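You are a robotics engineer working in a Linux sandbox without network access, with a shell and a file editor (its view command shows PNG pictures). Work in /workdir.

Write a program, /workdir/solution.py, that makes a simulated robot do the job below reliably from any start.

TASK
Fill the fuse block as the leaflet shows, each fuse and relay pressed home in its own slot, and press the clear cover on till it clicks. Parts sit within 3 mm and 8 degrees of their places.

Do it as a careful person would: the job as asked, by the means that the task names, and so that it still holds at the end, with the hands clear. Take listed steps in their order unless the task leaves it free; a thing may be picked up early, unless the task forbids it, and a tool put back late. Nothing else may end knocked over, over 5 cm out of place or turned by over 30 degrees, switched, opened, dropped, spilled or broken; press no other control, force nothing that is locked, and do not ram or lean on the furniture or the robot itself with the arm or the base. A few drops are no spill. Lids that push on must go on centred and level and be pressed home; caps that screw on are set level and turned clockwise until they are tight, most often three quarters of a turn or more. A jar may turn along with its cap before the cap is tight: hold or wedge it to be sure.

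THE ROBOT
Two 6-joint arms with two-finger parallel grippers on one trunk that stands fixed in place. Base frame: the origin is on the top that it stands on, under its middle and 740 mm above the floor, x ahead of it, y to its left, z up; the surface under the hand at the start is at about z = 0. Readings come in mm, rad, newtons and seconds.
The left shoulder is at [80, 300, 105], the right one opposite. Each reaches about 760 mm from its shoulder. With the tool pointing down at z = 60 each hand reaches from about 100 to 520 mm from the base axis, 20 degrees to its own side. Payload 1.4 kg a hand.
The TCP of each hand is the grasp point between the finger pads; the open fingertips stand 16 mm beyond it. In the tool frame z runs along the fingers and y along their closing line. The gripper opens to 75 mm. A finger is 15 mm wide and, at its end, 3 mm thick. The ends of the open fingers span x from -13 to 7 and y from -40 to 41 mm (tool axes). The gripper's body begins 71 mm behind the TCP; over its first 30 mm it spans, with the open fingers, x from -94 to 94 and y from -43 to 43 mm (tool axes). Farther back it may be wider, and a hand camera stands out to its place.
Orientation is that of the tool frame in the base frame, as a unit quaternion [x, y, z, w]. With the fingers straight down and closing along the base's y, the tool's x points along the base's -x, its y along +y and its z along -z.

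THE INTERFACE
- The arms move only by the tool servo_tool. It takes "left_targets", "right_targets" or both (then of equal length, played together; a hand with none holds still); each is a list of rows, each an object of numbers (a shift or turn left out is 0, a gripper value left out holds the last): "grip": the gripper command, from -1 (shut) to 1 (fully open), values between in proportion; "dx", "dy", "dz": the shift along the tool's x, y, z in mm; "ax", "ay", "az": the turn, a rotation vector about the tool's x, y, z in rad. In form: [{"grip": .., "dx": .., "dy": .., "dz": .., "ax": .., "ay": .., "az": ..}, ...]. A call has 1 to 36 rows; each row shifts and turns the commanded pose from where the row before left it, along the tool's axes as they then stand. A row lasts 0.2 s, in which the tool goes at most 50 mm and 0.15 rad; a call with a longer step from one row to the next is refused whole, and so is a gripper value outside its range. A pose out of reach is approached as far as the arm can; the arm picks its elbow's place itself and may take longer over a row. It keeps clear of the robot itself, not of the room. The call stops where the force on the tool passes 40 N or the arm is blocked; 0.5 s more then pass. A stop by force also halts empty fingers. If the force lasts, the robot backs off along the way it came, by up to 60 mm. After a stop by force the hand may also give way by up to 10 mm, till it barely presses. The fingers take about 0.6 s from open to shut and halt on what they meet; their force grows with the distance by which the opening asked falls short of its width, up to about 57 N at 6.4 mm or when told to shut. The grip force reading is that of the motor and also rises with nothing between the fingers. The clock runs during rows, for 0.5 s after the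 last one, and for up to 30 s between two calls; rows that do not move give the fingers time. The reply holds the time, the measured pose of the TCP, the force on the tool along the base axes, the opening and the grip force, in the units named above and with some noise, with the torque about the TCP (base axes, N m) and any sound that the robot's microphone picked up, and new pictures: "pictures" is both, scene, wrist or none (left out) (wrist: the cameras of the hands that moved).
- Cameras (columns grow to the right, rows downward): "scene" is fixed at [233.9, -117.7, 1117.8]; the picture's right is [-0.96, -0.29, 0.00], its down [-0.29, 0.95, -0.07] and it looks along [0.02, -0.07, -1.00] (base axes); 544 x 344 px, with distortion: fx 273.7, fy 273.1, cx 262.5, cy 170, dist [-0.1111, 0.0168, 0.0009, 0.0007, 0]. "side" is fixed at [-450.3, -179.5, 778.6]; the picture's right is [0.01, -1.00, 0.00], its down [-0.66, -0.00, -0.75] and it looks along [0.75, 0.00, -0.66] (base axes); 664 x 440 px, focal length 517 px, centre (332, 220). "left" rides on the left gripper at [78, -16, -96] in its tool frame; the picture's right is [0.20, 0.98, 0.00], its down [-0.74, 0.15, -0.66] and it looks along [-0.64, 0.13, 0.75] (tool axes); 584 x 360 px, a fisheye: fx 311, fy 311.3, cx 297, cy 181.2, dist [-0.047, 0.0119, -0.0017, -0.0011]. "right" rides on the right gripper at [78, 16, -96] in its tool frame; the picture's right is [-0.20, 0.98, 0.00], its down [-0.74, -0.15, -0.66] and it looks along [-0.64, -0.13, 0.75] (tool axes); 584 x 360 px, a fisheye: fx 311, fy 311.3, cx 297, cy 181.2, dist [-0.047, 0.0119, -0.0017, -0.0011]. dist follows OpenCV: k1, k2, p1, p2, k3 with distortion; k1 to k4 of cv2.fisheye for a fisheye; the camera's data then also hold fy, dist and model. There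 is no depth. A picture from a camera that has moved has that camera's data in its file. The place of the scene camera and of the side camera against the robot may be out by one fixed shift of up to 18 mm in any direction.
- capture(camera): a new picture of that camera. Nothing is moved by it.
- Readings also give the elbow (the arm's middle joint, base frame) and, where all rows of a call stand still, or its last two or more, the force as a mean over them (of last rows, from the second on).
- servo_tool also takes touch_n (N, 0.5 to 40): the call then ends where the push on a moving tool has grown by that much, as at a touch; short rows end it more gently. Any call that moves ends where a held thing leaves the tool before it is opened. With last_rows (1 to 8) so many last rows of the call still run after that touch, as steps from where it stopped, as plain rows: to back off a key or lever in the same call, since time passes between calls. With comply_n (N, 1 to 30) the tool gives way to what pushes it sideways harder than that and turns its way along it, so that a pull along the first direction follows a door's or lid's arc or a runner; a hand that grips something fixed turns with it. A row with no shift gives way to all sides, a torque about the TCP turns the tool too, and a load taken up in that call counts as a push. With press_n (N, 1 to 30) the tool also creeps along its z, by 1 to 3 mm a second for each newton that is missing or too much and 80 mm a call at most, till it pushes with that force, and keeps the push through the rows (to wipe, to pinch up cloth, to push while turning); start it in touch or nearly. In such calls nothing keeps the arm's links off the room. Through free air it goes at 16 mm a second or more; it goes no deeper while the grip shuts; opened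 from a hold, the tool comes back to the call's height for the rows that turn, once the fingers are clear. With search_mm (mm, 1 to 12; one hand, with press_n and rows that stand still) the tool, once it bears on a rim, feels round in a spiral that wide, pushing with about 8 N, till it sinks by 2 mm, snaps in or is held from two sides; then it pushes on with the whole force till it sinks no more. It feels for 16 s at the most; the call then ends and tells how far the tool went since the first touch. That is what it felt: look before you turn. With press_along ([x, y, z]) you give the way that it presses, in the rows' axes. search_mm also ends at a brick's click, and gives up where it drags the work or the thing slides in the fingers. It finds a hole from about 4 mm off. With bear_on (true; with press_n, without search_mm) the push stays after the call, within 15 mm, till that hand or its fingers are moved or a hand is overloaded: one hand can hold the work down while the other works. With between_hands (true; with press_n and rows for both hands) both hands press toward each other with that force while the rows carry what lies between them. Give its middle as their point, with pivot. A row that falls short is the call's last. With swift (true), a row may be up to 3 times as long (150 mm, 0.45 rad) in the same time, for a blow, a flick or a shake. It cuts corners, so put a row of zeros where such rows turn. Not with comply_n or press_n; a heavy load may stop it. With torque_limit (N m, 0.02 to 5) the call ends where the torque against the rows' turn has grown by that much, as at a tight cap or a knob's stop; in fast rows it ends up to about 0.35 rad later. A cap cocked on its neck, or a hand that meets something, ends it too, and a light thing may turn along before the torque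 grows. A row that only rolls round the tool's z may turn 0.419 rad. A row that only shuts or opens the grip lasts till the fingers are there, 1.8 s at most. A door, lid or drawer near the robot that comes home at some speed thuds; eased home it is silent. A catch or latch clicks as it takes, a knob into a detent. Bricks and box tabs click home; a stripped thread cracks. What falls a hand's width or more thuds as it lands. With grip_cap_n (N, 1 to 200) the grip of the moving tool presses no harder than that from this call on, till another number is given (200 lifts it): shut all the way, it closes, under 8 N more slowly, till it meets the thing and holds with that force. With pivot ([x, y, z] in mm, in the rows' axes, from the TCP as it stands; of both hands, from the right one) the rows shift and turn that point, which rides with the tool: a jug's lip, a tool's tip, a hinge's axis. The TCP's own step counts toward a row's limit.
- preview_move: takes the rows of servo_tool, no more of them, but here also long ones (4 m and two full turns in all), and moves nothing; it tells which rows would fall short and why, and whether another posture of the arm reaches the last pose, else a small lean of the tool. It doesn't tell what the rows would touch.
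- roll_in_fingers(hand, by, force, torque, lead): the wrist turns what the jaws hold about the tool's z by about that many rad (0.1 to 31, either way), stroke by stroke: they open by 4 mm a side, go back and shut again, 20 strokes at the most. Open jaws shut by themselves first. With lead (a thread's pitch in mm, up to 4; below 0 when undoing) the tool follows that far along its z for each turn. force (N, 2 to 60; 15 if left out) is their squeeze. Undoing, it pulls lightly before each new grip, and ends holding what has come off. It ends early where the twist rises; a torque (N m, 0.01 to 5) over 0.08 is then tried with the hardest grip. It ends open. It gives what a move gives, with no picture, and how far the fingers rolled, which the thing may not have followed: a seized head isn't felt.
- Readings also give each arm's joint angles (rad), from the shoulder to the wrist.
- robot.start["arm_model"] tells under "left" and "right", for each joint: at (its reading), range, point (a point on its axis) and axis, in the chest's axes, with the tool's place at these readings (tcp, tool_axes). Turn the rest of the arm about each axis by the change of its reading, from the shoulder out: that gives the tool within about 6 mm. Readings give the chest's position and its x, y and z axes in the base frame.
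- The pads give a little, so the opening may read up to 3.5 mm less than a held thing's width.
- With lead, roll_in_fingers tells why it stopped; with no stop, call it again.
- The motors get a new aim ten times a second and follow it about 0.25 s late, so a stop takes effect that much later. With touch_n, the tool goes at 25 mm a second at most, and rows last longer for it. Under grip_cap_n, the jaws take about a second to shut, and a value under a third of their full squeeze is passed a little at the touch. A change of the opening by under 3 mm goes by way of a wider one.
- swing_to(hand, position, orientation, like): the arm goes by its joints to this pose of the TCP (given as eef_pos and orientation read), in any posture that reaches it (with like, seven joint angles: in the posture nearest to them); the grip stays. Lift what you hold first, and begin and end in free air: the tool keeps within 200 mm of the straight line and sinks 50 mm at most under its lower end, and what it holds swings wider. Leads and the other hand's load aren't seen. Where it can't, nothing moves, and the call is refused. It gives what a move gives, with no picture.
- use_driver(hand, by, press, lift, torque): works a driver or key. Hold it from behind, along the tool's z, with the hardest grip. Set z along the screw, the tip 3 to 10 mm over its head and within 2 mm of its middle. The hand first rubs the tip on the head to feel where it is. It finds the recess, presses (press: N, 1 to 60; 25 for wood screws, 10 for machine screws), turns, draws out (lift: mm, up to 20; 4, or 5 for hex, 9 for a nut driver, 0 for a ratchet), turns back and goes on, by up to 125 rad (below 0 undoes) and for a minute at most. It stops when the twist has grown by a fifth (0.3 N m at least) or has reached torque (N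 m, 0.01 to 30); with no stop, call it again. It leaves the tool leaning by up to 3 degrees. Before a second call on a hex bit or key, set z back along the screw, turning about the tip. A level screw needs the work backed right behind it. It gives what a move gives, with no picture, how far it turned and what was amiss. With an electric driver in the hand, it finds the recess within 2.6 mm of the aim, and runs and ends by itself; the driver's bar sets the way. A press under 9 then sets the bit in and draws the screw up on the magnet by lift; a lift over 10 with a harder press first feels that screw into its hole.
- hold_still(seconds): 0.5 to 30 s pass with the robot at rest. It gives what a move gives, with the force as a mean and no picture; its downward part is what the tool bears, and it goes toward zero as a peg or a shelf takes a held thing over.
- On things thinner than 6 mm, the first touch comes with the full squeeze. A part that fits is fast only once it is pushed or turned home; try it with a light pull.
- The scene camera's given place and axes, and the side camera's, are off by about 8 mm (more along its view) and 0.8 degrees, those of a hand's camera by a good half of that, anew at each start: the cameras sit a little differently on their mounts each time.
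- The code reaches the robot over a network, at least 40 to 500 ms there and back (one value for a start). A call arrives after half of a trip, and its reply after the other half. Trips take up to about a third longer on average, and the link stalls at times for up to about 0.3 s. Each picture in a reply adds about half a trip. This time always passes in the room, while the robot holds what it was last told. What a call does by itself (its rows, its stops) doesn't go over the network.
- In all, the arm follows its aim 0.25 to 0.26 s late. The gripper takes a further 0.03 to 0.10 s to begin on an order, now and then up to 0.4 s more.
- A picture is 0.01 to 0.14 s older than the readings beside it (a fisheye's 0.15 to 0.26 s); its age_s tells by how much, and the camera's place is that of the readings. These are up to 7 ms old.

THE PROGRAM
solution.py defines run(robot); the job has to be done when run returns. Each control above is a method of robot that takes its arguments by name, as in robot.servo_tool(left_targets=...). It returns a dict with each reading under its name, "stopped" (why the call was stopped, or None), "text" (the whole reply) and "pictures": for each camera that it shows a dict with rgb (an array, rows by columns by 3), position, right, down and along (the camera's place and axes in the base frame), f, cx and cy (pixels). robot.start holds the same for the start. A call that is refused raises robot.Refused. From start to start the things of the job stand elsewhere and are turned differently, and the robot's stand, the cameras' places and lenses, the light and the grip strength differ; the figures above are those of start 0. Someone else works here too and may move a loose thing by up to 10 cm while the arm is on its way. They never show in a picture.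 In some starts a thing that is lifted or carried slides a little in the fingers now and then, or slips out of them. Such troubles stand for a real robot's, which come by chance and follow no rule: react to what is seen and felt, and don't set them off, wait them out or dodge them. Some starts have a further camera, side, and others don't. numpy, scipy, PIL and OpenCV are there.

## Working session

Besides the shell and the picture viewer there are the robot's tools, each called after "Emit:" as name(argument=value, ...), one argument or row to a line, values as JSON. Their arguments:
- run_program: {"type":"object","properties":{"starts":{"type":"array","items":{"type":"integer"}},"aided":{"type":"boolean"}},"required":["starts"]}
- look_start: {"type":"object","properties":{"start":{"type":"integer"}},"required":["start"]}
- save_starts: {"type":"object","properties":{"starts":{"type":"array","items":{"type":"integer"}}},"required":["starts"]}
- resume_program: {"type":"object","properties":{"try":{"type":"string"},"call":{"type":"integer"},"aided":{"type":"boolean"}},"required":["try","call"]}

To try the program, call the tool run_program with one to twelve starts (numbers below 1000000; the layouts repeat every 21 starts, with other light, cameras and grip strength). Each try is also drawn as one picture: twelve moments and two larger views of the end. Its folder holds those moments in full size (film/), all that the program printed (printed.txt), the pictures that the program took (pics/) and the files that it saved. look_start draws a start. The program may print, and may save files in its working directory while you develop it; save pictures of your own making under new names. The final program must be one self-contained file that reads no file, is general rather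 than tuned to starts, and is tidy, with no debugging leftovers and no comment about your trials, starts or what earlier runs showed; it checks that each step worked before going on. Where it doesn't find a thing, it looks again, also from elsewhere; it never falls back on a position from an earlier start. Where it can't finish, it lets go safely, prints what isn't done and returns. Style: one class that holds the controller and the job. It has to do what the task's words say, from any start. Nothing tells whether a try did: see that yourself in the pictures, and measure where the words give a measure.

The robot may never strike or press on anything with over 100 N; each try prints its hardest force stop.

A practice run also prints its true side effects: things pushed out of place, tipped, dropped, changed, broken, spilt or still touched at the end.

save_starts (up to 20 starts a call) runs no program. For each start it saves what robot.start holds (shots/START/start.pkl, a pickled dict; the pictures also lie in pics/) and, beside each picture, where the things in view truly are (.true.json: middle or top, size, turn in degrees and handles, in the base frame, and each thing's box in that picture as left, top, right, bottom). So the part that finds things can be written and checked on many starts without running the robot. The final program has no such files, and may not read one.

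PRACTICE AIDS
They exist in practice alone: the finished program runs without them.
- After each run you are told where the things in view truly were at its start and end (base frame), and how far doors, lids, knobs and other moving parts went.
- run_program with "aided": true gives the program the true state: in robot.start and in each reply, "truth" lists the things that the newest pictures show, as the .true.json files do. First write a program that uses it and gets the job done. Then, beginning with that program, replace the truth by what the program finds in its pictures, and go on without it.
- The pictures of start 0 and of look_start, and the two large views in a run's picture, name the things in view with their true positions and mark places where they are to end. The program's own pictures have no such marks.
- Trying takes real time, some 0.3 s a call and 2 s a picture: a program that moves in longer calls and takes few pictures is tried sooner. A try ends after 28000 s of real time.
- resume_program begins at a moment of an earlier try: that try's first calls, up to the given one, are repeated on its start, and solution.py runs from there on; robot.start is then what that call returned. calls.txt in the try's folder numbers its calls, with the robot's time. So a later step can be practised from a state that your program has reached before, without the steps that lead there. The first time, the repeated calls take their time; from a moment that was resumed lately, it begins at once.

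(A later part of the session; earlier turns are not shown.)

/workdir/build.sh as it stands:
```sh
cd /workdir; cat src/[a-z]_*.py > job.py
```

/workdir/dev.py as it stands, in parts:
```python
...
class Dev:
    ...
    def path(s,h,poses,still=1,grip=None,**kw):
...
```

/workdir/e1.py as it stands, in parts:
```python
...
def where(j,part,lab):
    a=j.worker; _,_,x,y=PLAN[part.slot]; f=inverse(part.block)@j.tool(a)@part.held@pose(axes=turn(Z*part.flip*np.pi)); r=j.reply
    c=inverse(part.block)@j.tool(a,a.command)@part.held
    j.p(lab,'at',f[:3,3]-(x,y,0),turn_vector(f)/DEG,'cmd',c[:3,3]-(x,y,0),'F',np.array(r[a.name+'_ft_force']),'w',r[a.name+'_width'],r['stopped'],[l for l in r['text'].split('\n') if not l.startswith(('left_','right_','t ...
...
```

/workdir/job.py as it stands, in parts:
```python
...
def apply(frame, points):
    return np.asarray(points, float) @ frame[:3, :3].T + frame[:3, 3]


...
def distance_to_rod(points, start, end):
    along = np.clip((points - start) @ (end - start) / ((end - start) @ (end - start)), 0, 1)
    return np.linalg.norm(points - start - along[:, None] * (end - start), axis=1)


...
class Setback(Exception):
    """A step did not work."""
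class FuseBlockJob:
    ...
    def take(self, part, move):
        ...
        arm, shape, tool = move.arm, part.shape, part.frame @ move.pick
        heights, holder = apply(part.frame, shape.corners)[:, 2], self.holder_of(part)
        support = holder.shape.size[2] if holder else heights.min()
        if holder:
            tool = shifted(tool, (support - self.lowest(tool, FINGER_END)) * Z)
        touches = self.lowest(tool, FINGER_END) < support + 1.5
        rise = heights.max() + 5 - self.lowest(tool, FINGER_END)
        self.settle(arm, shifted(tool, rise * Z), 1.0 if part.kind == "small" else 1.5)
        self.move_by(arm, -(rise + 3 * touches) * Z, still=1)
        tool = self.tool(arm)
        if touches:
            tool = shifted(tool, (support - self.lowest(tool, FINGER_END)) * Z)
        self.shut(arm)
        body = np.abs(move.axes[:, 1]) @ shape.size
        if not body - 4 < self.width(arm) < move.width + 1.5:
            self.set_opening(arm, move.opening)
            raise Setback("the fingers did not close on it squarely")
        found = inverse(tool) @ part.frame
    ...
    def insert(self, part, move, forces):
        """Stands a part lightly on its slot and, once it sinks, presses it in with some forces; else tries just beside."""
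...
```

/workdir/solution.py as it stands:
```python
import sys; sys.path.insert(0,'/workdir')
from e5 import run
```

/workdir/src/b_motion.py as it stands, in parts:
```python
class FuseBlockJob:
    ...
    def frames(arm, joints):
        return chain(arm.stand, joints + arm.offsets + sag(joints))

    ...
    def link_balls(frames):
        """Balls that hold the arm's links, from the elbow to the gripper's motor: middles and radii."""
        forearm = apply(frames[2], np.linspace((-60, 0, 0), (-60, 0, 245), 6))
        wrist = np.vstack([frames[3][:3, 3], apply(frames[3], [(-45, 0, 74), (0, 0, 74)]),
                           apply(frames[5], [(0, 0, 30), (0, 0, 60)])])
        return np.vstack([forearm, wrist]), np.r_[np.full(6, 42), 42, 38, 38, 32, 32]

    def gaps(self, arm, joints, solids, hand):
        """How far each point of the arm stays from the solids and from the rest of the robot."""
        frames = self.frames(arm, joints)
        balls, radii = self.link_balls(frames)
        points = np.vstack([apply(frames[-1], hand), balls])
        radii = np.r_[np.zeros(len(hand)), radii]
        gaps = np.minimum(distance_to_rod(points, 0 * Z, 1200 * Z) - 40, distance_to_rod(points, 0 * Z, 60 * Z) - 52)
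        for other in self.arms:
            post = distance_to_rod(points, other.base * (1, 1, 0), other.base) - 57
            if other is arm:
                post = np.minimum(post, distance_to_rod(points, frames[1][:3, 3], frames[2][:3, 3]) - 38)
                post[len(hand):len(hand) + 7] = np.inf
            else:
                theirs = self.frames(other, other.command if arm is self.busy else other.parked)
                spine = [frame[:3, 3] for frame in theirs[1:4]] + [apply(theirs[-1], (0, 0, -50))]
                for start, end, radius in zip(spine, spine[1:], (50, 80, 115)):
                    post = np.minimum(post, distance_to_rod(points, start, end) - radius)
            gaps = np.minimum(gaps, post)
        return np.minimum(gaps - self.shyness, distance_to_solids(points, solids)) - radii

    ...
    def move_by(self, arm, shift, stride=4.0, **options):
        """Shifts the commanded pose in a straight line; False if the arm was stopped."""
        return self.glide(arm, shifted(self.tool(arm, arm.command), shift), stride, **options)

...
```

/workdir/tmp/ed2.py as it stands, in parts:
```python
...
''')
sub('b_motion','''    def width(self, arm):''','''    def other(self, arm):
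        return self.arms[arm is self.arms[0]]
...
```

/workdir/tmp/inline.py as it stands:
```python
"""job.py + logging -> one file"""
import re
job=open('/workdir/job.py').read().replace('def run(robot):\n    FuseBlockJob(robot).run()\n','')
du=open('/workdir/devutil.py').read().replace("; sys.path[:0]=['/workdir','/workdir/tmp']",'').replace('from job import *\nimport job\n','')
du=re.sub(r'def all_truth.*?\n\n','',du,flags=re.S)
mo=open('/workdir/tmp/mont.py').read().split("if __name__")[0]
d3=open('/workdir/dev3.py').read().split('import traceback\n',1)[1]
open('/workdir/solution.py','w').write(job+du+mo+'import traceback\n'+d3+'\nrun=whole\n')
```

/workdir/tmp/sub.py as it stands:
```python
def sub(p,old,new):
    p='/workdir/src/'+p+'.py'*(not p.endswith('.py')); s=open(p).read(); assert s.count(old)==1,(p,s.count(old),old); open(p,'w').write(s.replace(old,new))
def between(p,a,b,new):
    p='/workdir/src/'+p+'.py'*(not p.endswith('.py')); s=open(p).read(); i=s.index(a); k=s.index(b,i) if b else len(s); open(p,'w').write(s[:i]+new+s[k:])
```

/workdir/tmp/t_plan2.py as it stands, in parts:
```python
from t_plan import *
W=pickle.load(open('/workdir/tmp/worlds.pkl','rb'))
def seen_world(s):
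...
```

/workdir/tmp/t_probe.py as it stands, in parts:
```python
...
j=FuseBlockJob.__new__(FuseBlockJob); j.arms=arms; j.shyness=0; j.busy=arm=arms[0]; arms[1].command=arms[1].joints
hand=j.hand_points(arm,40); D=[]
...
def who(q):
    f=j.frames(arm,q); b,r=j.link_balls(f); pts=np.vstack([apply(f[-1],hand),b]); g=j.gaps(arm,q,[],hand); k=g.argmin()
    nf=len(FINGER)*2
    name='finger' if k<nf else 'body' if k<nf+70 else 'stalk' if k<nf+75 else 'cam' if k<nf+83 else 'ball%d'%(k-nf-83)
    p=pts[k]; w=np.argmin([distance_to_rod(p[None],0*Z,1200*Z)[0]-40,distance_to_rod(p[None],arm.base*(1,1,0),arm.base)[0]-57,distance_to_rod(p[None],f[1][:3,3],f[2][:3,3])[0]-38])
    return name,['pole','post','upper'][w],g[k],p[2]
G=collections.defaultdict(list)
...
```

```bash
cd /workdir; sed -i '/^F=np.array/,$d' tmp/t_probe.py; cat > tmp/t_probe2.py <<'E'
exec(open('tmp/t_probe.py').read().split('G=collections')[0])
from scipy.optimize import least_squares
F=np.array([j.frames(arm,q) for q in D]); b0=arm.base*(1,1,0)
P=[];R=None
for f in F:
    b,r=j.link_balls(f); P.append(np.vstack([apply(f[-1],hand),b]))
P=np.array(P); nh=len(hand); nf=len(FINGER)*2; rad=np.r_[np.zeros(nh),r]
def rod(P,a,b):
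    a=np.broadcast_to(a,(len(P),3))[:,None]; b=np.broadcast_to(b,(len(P),3))[:,None]; d=b-a
    t=np.clip(((P-a)*d).sum(-1)/(d*d).sum(-1),0,1); return np.linalg.norm(P-a-t[...,None]*d,axis=-1)
names='post_r post_top plate_half plate_z plate_r upper_r pole_r foot_r cam_r body_r tip_r'.split()
x0=np.array([57,105,65,4,45,38,40,52,0,0,0.])
def parts(x):
    r=rad.copy(); r[nf:nf+70]+=x[9]; r[nf+70:nh]+=x[8]; r[:nf]+=x[10]*(hand[:nf,2]>-40)
    post=rod(P,b0,b0+x[1]*Z)-x[0]; plate=rod(P,b0+(0,-x[2],x[3]),b0+(0,x[2],x[3]))-x[4]; up=rod(P,F[:,1,:3,3],F[:,2,:3,3])-x[5]
    for a in (post,plate,up): a[:,nh:nh+7]=999
    return np.array([post,plate,up,rod(P,0*Z,1200*Z)-x[6],rod(P,0*Z,60*Z)-x[7]])-r
def res(x):
    g=parts(x).min((0,2)); return np.r_[g*np.where(g>0,2.5,1),(x-x0)*0.1]
for x in (x0,least_squares(res,x0,loss='soft_l1',f_scale=6).x):
    print(dict(zip(names,x.round())))
    g=parts(x); G=collections.defaultdict(list)
    for k in range(len(D)):
        w,i=np.unravel_index(g[:,k].argmin(),g[:,k].shape)
        G['tip' if i<nf and hand[i,2]>-40 else 'finger' if i<nf else 'body' if i<nf+70 else 'stalk' if i<nf+75 else 'cam' if i<nh else 'ball',['post','plate','upper','pole','foot'][w]].append(g[w,k,i])
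    for k,v in sorted(G.items()): print('  ',k,len(v),np.percentile(v,[0,10,50,90,100]).round())
E
python3 tmp/t_probe2.py
```

```text
Counter({("the arm would meet the robot's", False): 348, ('every row is in reach', False): 54, ("the arm would meet the robot's", True): 15})
{'post_r': np.float64(57.0), 'post_top': np.float64(105.0), 'plate_half': np.float64(65.0), 'plate_z': np.float64(4.0), 'plate_r': np.float64(45.0), 'upper_r': np.float64(38.0), 'pole_r': np.float64(40.0), 'foot_r': np.float64(52.0), 'cam_r': np.float64(0.0), 'body_r': np.float64(0.0), 'tip_r': np.float64(0.0)}
   ('ball', 'pole') 4 [-21. -20. -17.  -4.   1.]
   ('ball', 'post') 4 [-6. -6. -4. -1.  0.]
   ('body', 'foot') 1 [-10. -10. -10. -10. -10.]
   ('body', 'plate') 1 [21. 21. 21. 21. 21.]
   ('body', 'post') 25 [-21. -10.  -2.   7.  13.]
   ('body', 'upper') 3 [ 2.  3.  6. 11. 12.]
   ('cam', 'foot') 2 [-0. -0. -0. -0. -0.]
   ('cam', 'plate') 8 [-18. -17.  -2.   9.   9.]
   ('cam', 'pole') 2 [-17. -16. -10.  -5.  -4.]
   ('cam', 'post') 88 [-14.  -9.  -1.   6.  16.]
   ('cam', 'upper') 107 [-12. -10.  -6.   1.  18.]
   ('finger', 'foot') 5 [-27. -25. -18.  -7.  -1.]
   ('finger', 'pole') 3 [-26. -24. -13.  -6.  -4.]
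   ('finger', 'post') 29 [-3. -0.  5.  9. 16.]
   ('finger', 'upper') 2 [5. 5. 6. 6. 6.]
   ('tip', 'foot') 5 [-18. -17. -15.  -4.  -2.]
   ('tip', 'plate') 26 [-21. -10.   5.  20.  22.]
   ('tip', 'post') 29 [-24. -17.   1.   6.  20.]
   ('tip', 'upper') 4 [6. 6. 7. 9. 9.]
{'post_r': np.float64(62.0), 'post_top': np.float64(104.0), 'plate_half': np.float64(73.0), 'plate_z': np.float64(35.0), 'plate_r': np.float64(42.0), 'upper_r': np.float64(35.0), 'pole_r': np.float64(21.0), 'foot_r': np.float64(50.0), 'cam_r': np.float64(-2.0), 'body_r': np.float64(-2.0), 'tip_r': np.float64(-1.0)}
   ('ball', 'foot') 1 [7. 7. 7. 7. 7.]
   ('ball', 'pole') 2 [-2. -2. -0.  1.  1.]
   ('ball', 'post') 4 [-11. -10.  -9.  -5.  -4.]
   ('body', 'foot') 1 [-6. -6. -6. -6. -6.]
   ('body', 'plate') 2 [-0.  1.  4.  8.  9.]
   ('body', 'post') 22 [-24. -14.  -6.   3.   7.]
   ('cam', 'foot') 3 [-13.  -9.   4.   4.   4.]
   ('cam', 'plate') 13 [-15. -13.  -9.  -0.   1.]
   ('cam', 'post') 100 [-17. -12.  -3.   4.  12.]
   ('cam', 'upper') 67 [-7. -6. -2.  2.  9.]
   ('finger', 'foot') 6 [-25. -22. -15.  -2.   2.]
   ('finger', 'plate') 7 [-6. -4. -1.  1.  2.]
   ('finger', 'pole') 1 [-7. -7. -7. -7. -7.]
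   ('finger', 'post') 38 [-7. -5. -1.  2.  4.]
   ('tip', 'foot') 8 [-14. -13.  -1.   1.   1.]
   ('tip', 'plate') 44 [-16. -10.  -2.   3.   4.]
   ('tip', 'post') 29 [-28. -21.  -6.   4.   6.]
```

```bash
cd /workdir; cat > tmp/t_probe3.py <<'E'
exec(open('tmp/t_probe.py').read().split('G=collections')[0])
from scipy.optimize import least_squares
D=np.array([q for q in D if who(q)[1]!='pole' and 'ball' not in who(q)[0]])
F=np.array([j.frames(arm,q) for q in D]); b0=arm.base*(1,1,0); T=F[:,-1]
def rod(P,a,b):
    a=np.broadcast_to(a,(len(P),3))[:,None]; b=np.broadcast_to(b,(len(P),3))[:,None]; d=b-a
    t=np.clip(((P-a)*d).sum(-1)/(d*d).sum(-1),0,1); return np.linalg.norm(P-a-t[...,None]*d,axis=-1)
def ap(Fr,p): return Fr[:,:3,:3]@p+Fr[:,:3,3]
# hand capsules: a,b,r
H0=[[0,0,0, 0,0,-60,25],[-60,0,-80,0,0,-80,40],[78,16,-96,60,16,-110,20],[0,-25,-80,0,25,-80,25],[0,0,-100,0,0,-170,35]]
B0=[0,0,0,105,57, 0,73,35,42, 0,0,0,0,0,264,35]
def parts(x):
    H=x[:35].reshape(-1,7); b=x[35:]; s=np.linspace(0,1,9)[:,None]
    pts=np.vstack([h[:3]+s*(h[3:6]-h[:3]) for h in H]); r=np.repeat(H[:,6],9)
    P=np.einsum('nij,kj->nki',T[:,:3,:3],pts)+T[:,None,:3,3]
    post=rod(P,b0+(b[0],0,b[2]),b0+(b[1],0,b[3]))-b[4]; plate=rod(P,b0+(b[5],-b[6],b[7]),b0+(b[5],b[6],b[7]))-b[8]
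    up=rod(P,ap(F[:,1],b[9:12]),ap(F[:,1],b[12:15]))-b[15]
    return np.array([post,plate,up])-r
x0=np.r_[np.ravel(H0),B0].astype(float); best=None; rng=np.random.default_rng(0)
for k in range(8):
    x=(x0 if k<3 else best.x)+rng.normal(0,8,len(x0))*(k>0)
    for soft in (5,2,0.3):
        res=lambda x: np.r_[-soft*np.log(np.exp(-parts(x).reshape(3,len(D),5,9).min(3)/soft).sum((0,2))),(x-x0)*0.03]
        fit=least_squares(res,x,loss='soft_l1',f_scale=2,max_nfev=25); x=fit.x
    if best is None or fit.cost<best.cost: best=fit
    print(k,round(fit.cost),end='; ',flush=True)
x=best.x; print('\n',x[:35].reshape(-1,7).round(),x[35:].round()); g=parts(x).reshape(3,len(D),5,9).min(3)
G=collections.defaultdict(list)
for k in range(len(D)):
    w,i=np.unravel_index(g[:,k].argmin(),g[:,k].shape); G[int(i),['post','plate','upper'][w]].append(g[w,k,i])
for k,v in sorted(G.items()): print('  ',k,len(v),np.percentile(v,[0,10,50,90,100]).round())
E
time python3 tmp/t_probe3.py
```

```text
Counter({("the arm would meet the robot's", False): 348, ('every row is in reach', False): 54, ("the arm would meet the robot's", True): 15})
0 809; 1 813; 2 829; 3 810; 4 809; 5 809; 6 809; 7 809; 
 [[ -14.    4.    1.  -37.  -12.  -28.   30.]
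 [ -43.   26.  -70.  -10.  -27.  -70.   27.]
 [  85.   19. -108.   72.   12. -121.   20.]
 [  -8.  -23.  -41.    2.   29.  -70.   25.]
 [  24.   19. -130.  -10.  -26. -163.    3.]] [-10. -19.  -1. 100.  47.  22.  97.  40.   6.   0.  -0.   0. -36.  -3. 259.  40.]
   (0, 'plate') 34 [-14.  -6.  -0.   7.  14.]
   (0, 'post') 4 [-0. -0.  0.  6.  9.]
   (0, 'upper') 13 [-7. -5. -0.  5.  9.]
   (1, 'plate') 2 [-0.  1.  4.  8.  9.]
   (1, 'upper') 33 [-3. -2. -0.  2. 17.]
   (2, 'plate') 5 [-3. -2.  0.  0.  1.]
   (2, 'post') 9 [-3. -3. -0.  3.  3.]
   (2, 'upper') 171 [-8. -3.  0.  4.  7.]
   (3, 'plate') 7 [-3. -2. -1.  4.  7.]
   (3, 'upper') 35 [-5. -2.  0.  3.  4.]
   (4, 'upper') 6 [-0. -0.  0.  0.  0.]
real	1m47.562s
user	2m23.037s
sys	0m6.955s
```

```bash
cd /workdir; python3 - <<'E'
import sys; sys.path.insert(0,'/workdir/tmp')
from sub import *
sub('b_motion','''            post = distance_to_rod(points, other.base * (1, 1, 0), other.base) - 57
''','''            foot = other.base * (1, 1, 0)
            post = np.minimum(distance_to_rod(points, foot, other.base) - 58,
                              distance_to_rod(points, foot + (0, -73, 35), foot + (0, 73, 35)) - 42)
''')
sub('b_motion','''                theirs = self.frames(other, other.command if arm is self.busy else other.parked)''','''                theirs = self.frames(other, other.command if arm is self.busy else other.parked)''')
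sub('h_hand','''        self.move_by(arm, -(rise + 3 * touches) * Z, still=1)
''','''        if not self.move_by(arm, -(rise + 3 * touches) * Z, still=1):
            raise Setback("the hand was stopped above it")
''')
E
sh build.sh; cd tmp; cat t_plan2.py | head -50; time python3 t_plan2.py 0 1 2 5 11 12 14 16 18 19 2>&1 | cut -c1-200 | tail -70
```

```text
from t_plan import *
W=pickle.load(open('/workdir/tmp/worlds.pkl','rb'))
def seen_world(s):
    j=world(s)
    if s in W:
        L=W[s]; j.arms,j.block,j.leaflet=L['arms'],L['block'],L['leaflet']; j.holders,j.cover,j.parts=L['holders'],L['cover'],L['parts']
        j.worker=next(a for a in j.arms if a.name==L['worker']); j.helper=next(a for a in j.arms if a.name!=L['worker'])
        for a in j.arms: a.parked=np.array([-a.sign*1.95,-0.4,1.7,1.3,0,0])
        for p in j.parts+[j.cover]: p.shape=SHAPES[p.kind]
    for p in j.parts+[j.cover]:
        if p: p.failures=0
    for a in j.arms: a.calibrated=True
    return j
if __name__=='__main__':
  for s in map(int,sys.argv[1:]):
    j=seen_world(s); o=[]; t0=time.time(); j.survey=j.use=lambda *a: None
    for slot in sorted(j.slots,key=lambda s:(list(BODIES).index(s.kind),j.distance_to_slot(s))):
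        txt='%s%s%+d:'%(slot.kind[0],slot.colour[0],slot.place[0,3]); p=None
        for k in range(5):
            t1=time.time(); p=j.choose_part(slot,p)
            if p is None: txt+='--'; break
            try: q,m=j.choose_move(p,slot)
            except Setback: txt+='FAIL'; break
            txt+='%s%s%s%s%d%s/%d%s'%('N'*(q is not p),'H'*(m.arm is j.helper),'~'*(m.pick is not m.grip),'xyz'[np.abs(m.axes[:,1]).argmax()],round(slant(q.frame@m.pick)/DEG),'v'*int((q.frame@m.pick)[2,0]<-.5),round(slant(m.target.frame@m.grip)/DEG),'' if m.target.slot is slot else 'S%+d,'%m.target.slot.place[0,3] if m.target.slot else ('F,' if m.target.frame[2,3]>40 else 'T,'))
            if m.pick is not m.grip: txt+='[c%.1f o%.0f]'%(m.cost,m.opening-m.span)
            if time.time()-t1>8: txt+='(%ds)'%(time.time()-t1)
            q.frame=m.target.frame; q.sure=True
            if not m.target.slot:
                R=levelled(q.frame[:3,:3])
                if q.kind=='small' and R[2,2]>.9: R=R@turn(X*np.pi/2)
                q.frame=j.resting(q.shape,R,j.middle(q)*(1,1,0)+j.lowest(q.frame,q.shape.corners)*Z)
            if m.target.slot is slot: break
        if p: p.home=p.sure=True; p.frame=j.block@slot.place; slot.part=p
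        o.append(txt)
    print(s,'d%d'%j.distance_to_slot(j.slots[-1]),' '.join(x for x in o if not re.fullmatch(r'.*:[xy]\d{1,2}/\d{1,2}',x) or int(x.split('/')[-1])>20),round(time.time()-t0),flush=True)
0 d287 sy+0:y40/40 mo+0:z30v/30T,x35/55 mg+58:x0/0F,x40/50 rg+58:y30v/30T,x0/0 5
1 d239 sy+0:x30v/30 mg+58:x0/0F,x40/50S-58,x0/0 mo+0:z25/25F,x40/50 mg-58:x5/5F,x35/55 2
2 d251 sy+0:x35/33T,x0/0F,x40/50S-70,x0/0 sr-70:z17/15F,x40/50 mg+58:x15/15F,x40/50 mo+0:x35v/35F,x45/45 mg-58:x5/5F,x40/50 rw-58:-- 3
5 d253 sr+70:x35v/35S-70,x0/0 sb-35:Hx5/5T,x0/0F,x40/50 sr-70:z20/20F,x40/50 mg+58:z40v/40F,x35/55 mo+0:x17/5F,x40/50 mg-58:x5/5F,x35/55 4
11 d319 sb+35:x0/0F,x40/50 mg-58:x0/0F,x40/50 mo+0:x25/25F,x40/50 mg+58:x35/55 rw-58:-- cb+0:y40v/40F,y10/10 2
12 d274 sy+0:z10/10F,x45/45 sr-70:~x30v/30F,[c6.8 o14]x40/50 mg+58:z30v/30F,x35/55 mo+0:x0/0F,x35/55 mg-58:x0/0F,x40/50 rg+0:y0/0T,y35/45T,x5/5 cb+0:y25/25 6
14 d257 mo+0:x5/5F,x35/55 mg-58:x35/55 mg+58:z25/25F,x40/50 rg+58:-- cb+0:y40v/40F,y5/5 2
16 d308 sb+35:x25/25 mg+58:Hz25/25F,x40/50 mo+0:z40v/40F,x40/50 mg-58:~x4/20F,[c1.5 o14]x45/45 cb+0:y25/25 3
18 d262 mg+58:x0/0F,x40/50 mo+0:x0/0F,x40/50 mg-58:x6/5F,x40/50 cb+0:y35v/35F,y15/15 3
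19 d229 mg+58:~x5/5F,[c1.3 o14]x40/50S-58,x0/0 mo+0:x0/0F,x40/50 mg-58:x0/0F,x40/50 rg+0:x25/55T,y0/0 4
real	0m35.445s
user	0m34.773s
sys	0m0.688s
```

```bash
cd /workdir; sh build.sh; python3 tmp/lint.py job.py; python3 tmp/inline.py; wc -l job.py solution.py; ls runs | tail -8
```

```text
  2091 job.py
  2231 solution.py
  4322 total
041_start49
041_start50
041_start51
041_start55
041_start56
042_start54
043_start54
044_start0
```

Emit:
run_program(
  starts=[52,57,58,60,62,75],
  aided=true,
)

```text
start 52: the program ran to its end; ended at 12 s after 3 calls; force stops 0; side effects: none; picture: runs/045_start52/film.png
truly, at the start (base frame, mm): blue small fuse middle [375.0, -5.0, 10.0], turned -67.0 degrees; yellow small fuse middle [156.0, -106.0, 10.0], turned -125.0 degrees; blue small fuse middle [93.0, -99.0, 10.0], turned -39.0 degrees; red small fuse middle [283.0, 1.0, 10.0], turned 143.0 degrees; green maxi fuse middle [387.0, -65.0, 5.0], turned -149.0 degrees; orange maxi fuse middle [264.0, -371.0, 5.0], turned -163.0 degrees; green maxi fuse middle [111.0, -51.0, 5.0], turned 40.0 degrees; white cube relay middle [281.0, -301.0, 19.0], turned 118.0 degrees; grey cube relay middle [574.0, -218.0, 19.0], turned -126.0 degrees; grey cube relay middle [417.0, -430.0, 19.0], turned -123.0 degrees; clear fuse cover middle [645.0, -380.0, 33.0], turned 131.0 degrees; relay holder middle [534.0, -442.0, 9.0], turned -45.0 degrees; leaflet middle [564.0, -21.0, 133.0], turned -45.0 degrees; fuse holder middle [180.0, -32.0, 9.0], turned -45.0 degrees
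truly, at the end (base frame, mm): blue small fuse middle [375.0, -5.0, 10.0], turned -67.0 degrees; yellow small fuse middle [156.0, -106.0, 10.0], turned -125.0 degrees; blue small fuse middle [93.0, -99.0, 10.0], turned -39.0 degrees; red small fuse middle [283.0, 1.0, 10.0], turned 143.0 degrees; green maxi fuse middle [387.0, -65.0, 5.0], turned -149.0 degrees; orange maxi fuse middle [264.0, -371.0, 5.0], turned -163.0 degrees; green maxi fuse middle [111.0, -51.0, 5.0], turned 40.0 degrees; white cube relay middle [281.0, -301.0, 19.0], turned 118.0 degrees; grey cube relay middle [574.0, -218.0, 19.0], turned -126.0 degrees; grey cube relay middle [417.0, -430.0, 19.0], turned -123.0 degrees; clear fuse cover middle [645.0, -380.0, 33.0], turned 131.0 degrees; relay holder middle [534.0, -442.0, 9.0], turned -45.0 degrees; leaflet middle [564.0, -21.0, 133.0], turned -45.0 degrees; fuse holder middle [180.0, -32.0, 9.0], turned -45.0 degrees
Stopped: the arm was stopped on its way
Not done: red small, blue small, yellow small, blue small, red small, green maxi, orange maxi, green maxi, white relay, grey relay, grey relay, black cover

start 57: the program ran to its end; ended at 1035 s after 457 calls; force stops 0; side effects: none; picture: runs/045_start57/film.png
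truly, at the start (base frame, mm): red small fuse middle [135.0, -153.0, 10.0], turned 95.0 degrees; blue small fuse middle [198.0, 45.0, 10.0], turned 92.0 degrees; blue small fuse middle [284.0, -27.0, 10.0], turned 114.0 degrees; red small fuse middle [324.0, -306.0, 3.0], turned -102.0 degrees; green maxi fuse middle [498.0, -162.0, 5.0], turned 99.0 degrees; orange maxi fuse middle [239.0, -142.0, 7.0], turned 26.0 degrees; green maxi fuse middle [203.0, -285.0, 5.0], turned 63.0 degrees; white cube relay middle [256.0, -428.0, 19.0], turned -138.0 degrees; grey cube relay middle [503.0, -607.0, 19.0], turned 21.0 degrees; grey cube relay middle [506.0, -290.0, 19.0], turned 136.0 degrees; clear fuse cover middle [735.0, -361.0, 33.0], turned -179.0 degrees; relay holder middle [534.0, -442.0, 9.0], turned -45.0 degrees; leaflet middle [575.0, -15.0, 133.0], turned -43.0 degrees; fuse holder middle [180.0, -32.0, 9.0], turned -45.0 degrees
truly, at the end (base frame, mm): red small fuse middle [296.0, -199.0, 47.0], turned 135.0 degrees; blue small fuse middle [370.0, -273.0, 47.0], turned 135.0 degrees; blue small fuse middle [321.0, -223.0, 47.0], turned 135.0 degrees; red small fuse middle [395.0, -298.0, 47.0], turned -45.0 degrees; green maxi fuse middle [327.0, -185.0, 48.0], turned 135.0 degrees; orange maxi fuse middle [368.0, -226.0, 48.0], turned 135.0 degrees; green maxi fuse middle [409.0, -267.0, 49.0], turned 135.0 degrees; white cube relay middle [359.0, -153.0, 52.0], turned -45.0 degrees; grey cube relay middle [441.0, -235.0, 52.0], turned -46.0 degrees; grey cube relay middle [400.0, -195.0, 52.0], turned -45.0 degrees; clear fuse cover middle [375.0, -219.0, 66.0], turned 135.0 degrees
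All parts are home and the cover is on.

start 58: the program ran to its end; ended at 905 s after 439 calls; force stops 0; side effects: none; picture: runs/045_start58/film.png
truly, at the start (base frame, mm): red small fuse middle [195.0, 179.0, 10.0], turned -2.0 degrees; blue small fuse middle [459.0, 20.0, 10.0], turned 124.0 degrees; yellow small fuse middle [205.0, -126.0, 10.0], turned 91.0 degrees; blue small fuse middle [176.0, 17.0, 10.0], turned -167.0 degrees; red small fuse middle [403.0, -137.0, 10.0], turned -149.0 degrees; green maxi fuse middle [486.0, 153.0, 5.0], turned -66.0 degrees; orange maxi fuse middle [411.0, 208.0, 5.0], turned 51.0 degrees; green maxi fuse middle [285.0, 25.0, 9.0], turned -35.0 degrees; white cube relay middle [202.0, -349.0, 19.0], turned 86.0 degrees; grey cube relay middle [184.0, -53.0, 19.0], turned -129.0 degrees; grey cube relay middle [382.0, -299.0, 19.0], turned -156.0 degrees; clear fuse cover middle [538.0, -466.0, 33.0], turned -173.0 degrees; relay holder middle [265.0, -390.0, 9.0], turned -90.0 degrees; fuse holder middle [305.0, 150.0, 9.0], turned -90.0 degrees; leaflet middle [596.0, -122.0, 133.0], turned -85.0 degrees
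truly, at the end (base frame, mm): red small fuse middle [269.0, -50.0, 47.0], turned -90.0 degrees; blue small fuse middle [269.0, -85.0, 47.0], turned 90.0 degrees; yellow small fuse middle [269.0, -120.0, 47.0], turned 90.0 degrees; blue small fuse middle [269.0, -155.0, 47.0], turned 90.0 degrees; red small fuse middle [269.0, -190.0, 47.0], turned -90.0 degrees; green maxi fuse middle [300.0, -178.0, 48.0], turned -90.0 degrees; orange maxi fuse middle [300.0, -120.0, 48.0], turned 90.0 degrees; green maxi fuse middle [300.0, -62.0, 49.0], turned 90.0 degrees; white cube relay middle [345.0, -62.0, 52.0], turned -90.0 degrees; grey cube relay middle [345.0, -178.0, 52.0], turned -90.0 degrees; grey cube relay middle [345.0, -120.0, 52.0], turned -90.0 degrees; clear fuse cover middle [310.0, -120.0, 66.0], turned -90.0 degrees; relay holder middle [265.0, -390.0, 9.0], turned -90.0 degrees
All parts are home and the cover is on.

start 60: the program ran to its end; ended at 952 s after 443 calls; force stops 0; side effects: none; picture: runs/045_start60/film.png
truly, at the start (base frame, mm): red small fuse middle [421.0, -19.0, 10.0], turned 45.0 degrees; blue small fuse middle [165.0, 9.0, 10.0], turned -48.0 degrees; yellow small fuse middle [224.0, -179.0, 10.0], turned -135.0 degrees; blue small fuse middle [181.0, -74.0, 10.0], turned 111.0 degrees; red small fuse middle [432.0, -138.0, 10.0], turned 143.0 degrees; green maxi fuse middle [481.0, -168.0, 5.0], turned 25.0 degrees; orange maxi fuse middle [444.0, -77.0, 5.0], turned -67.0 degrees; green maxi fuse middle [335.0, -73.0, 8.0], turned -156.0 degrees; white cube relay middle [354.0, -661.0, 19.0], turned 145.0 degrees; grey cube relay middle [434.0, -233.0, 19.0], turned -172.0 degrees;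 grey cube relay middle [194.0, -308.0, 19.0], turned 61.0 degrees; clear fuse cover middle [517.0, -567.0, 33.0], turned 10.0 degrees; leaflet middle [621.0, -205.0, 133.0], turned -89.0 degrees; relay holder middle [265.0, -490.0, 9.0], turned -90.0 degrees; fuse holder middle [305.0, 50.0, 9.0], turned -90.0 degrees
truly, at the end (base frame, mm): red small fuse middle [269.0, -150.0, 47.0], turned 90.0 degrees; red small fuse middle [269.0, -290.0, 48.0], turned 90.0 degrees; green maxi fuse middle [300.0, -278.0, 48.0], turned 90.0 degrees; orange maxi fuse middle [300.0, -220.0, 48.0], turned 90.0 degrees; green maxi fuse middle [300.0, -162.0, 48.0], turned 90.0 degrees; white cube relay middle [345.0, -162.0, 52.0], turned -90.0 degrees; grey cube relay middle [345.0, -220.0, 52.0], turned -90.0 degrees; grey cube relay middle [345.0, -278.0, 52.0], turned -90.0 degrees; clear fuse cover middle [310.0, -220.0, 66.0], turned 90.0 degrees; relay holder middle [265.0, -490.0, 9.0], turned -90.0 degrees
All parts are home and the cover is on.

start 62: the program ran to its end; ended at 1028 s after 473 calls; force stops 0; side effects: none; picture: runs/045_start62/film.png
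truly, at the start (base frame, mm): red small fuse middle [161.0, 110.0, 10.0], turned -2.0 degrees; blue small fuse middle [499.0, -163.0, 10.0], turned 115.0 degrees; yellow small fuse middle [190.0, -191.0, 10.0], turned -119.0 degrees; blue small fuse middle [397.0, -83.0, 10.0], turned -72.0 degrees; red small fuse middle [325.0, -313.0, 3.0], turned 133.0 degrees; green maxi fuse middle [485.0, -104.0, 5.0], turned 78.0 degrees; orange maxi fuse middle [347.0, -47.0, 5.0], turned -67.0 degrees; green maxi fuse middle [422.0, -132.0, 5.0], turned 70.0 degrees; white cube relay middle [483.0, -511.0, 19.0], turned -51.0 degrees; grey cube relay middle [421.0, -438.0, 19.0], turned 16.0 degrees; grey cube relay middle [553.0, -383.0, 19.0], turned -55.0 degrees; clear fuse cover middle [655.0, -331.0, 33.0], turned -50.0 degrees; relay holder middle [534.0, -442.0, 9.0], turned -45.0 degrees; fuse holder middle [180.0, -32.0, 9.0], turned -45.0 degrees; leaflet middle [593.0, -1.0, 133.0], turned -45.0 degrees
truly, at the end (base frame, mm): red small fuse middle [296.0, -199.0, 47.0], turned -45.0 degrees; blue small fuse middle [321.0, -224.0, 47.0], turned 135.0 degrees; yellow small fuse middle [346.0, -248.0, 48.0], turned -45.0 degrees; blue small fuse middle [371.0, -273.0, 47.0], turned -45.0 degrees; green maxi fuse middle [327.0, -185.0, 48.0], turned 135.0 degrees; orange maxi fuse middle [368.0, -226.0, 48.0], turned 135.0 degrees; green maxi fuse middle [409.0, -267.0, 48.0], turned 135.0 degrees; white cube relay middle [359.0, -153.0, 52.0], turned -45.0 degrees; grey cube relay middle [441.0, -235.0, 52.0], turned -45.0 degrees; grey cube relay middle [399.0, -195.0, 52.0], turned -45.0 degrees; clear fuse cover middle [375.0, -219.0, 66.0], turned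 -45.0 degrees
green maxi: it does not lie as thought
green maxi: it does not lie as thought
All parts are home and the cover is on.

start 75: the program ran to its end; ended at 1191 s after 590 calls; force stops 0; side effects: none; picture: runs/045_start75/film.png
truly, at the start (base frame, mm): red small fuse middle [350.0, -20.0, 22.0], turned 0.0 degrees; yellow small fuse middle [326.0, -106.0, 13.0], turned 50.0 degrees; blue small fuse middle [407.0, -45.0, 10.0], turned -121.0 degrees; red small fuse middle [232.0, -227.0, 13.0], turned 101.0 degrees; green maxi fuse middle [276.0, 201.0, 5.0], turned -105.0 degrees; orange maxi fuse middle [412.0, 22.0, 5.0], turned -122.0 degrees; green maxi fuse middle [184.0, -26.0, 5.0], turned -11.0 degrees; white cube relay middle [180.0, -314.0, 19.0], turned -100.0 degrees; grey cube relay middle [135.0, -443.0, 19.0], turned 162.0 degrees; grey cube relay middle [376.0, -424.0, 14.0], turned -73.0 degrees; clear fuse cover middle [501.0, -524.0, 33.0], turned -171.0 degrees; leaflet middle [573.0, -133.0, 133.0], turned -90.0 degrees; relay holder middle [287.0, -516.0, 9.0], turned -94.0 degrees; fuse holder middle [305.0, 50.0, 9.0], turned -90.0 degrees
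truly, at the end (base frame, mm): red small fuse middle [269.0, -290.0, 47.0], turned 90.0 degrees; yellow small fuse middle [269.0, -220.0, 47.0], turned 90.0 degrees; blue small fuse middle [269.0, -255.0, 47.0], turned -90.0 degrees; red small fuse middle [269.0, -150.0, 47.0], turned 90.0 degrees; green maxi fuse middle [300.0, -278.0, 49.0], turned 90.0 degrees; orange maxi fuse middle [300.0, -220.0, 48.0], turned 90.0 degrees; green maxi fuse middle [300.0, -162.0, 48.0], turned 90.0 degrees; white cube relay middle [345.0, -162.0, 52.0], turned -90.0 degrees; grey cube relay middle [345.0, -278.0, 52.0], turned -90.0 degrees; grey cube relay middle [345.0, -220.0, 52.0], turned -90.0 degrees; clear fuse cover middle [310.0, -220.0, 66.0], turned -90.0 degrees; relay holder middle [287.0, -516.0, 9.0], turned -94.0 degrees
red small: the arm was stopped on its way
red small: the hand was stopped above it
red small: no hand can take it
All parts are home and the cover is on.
```

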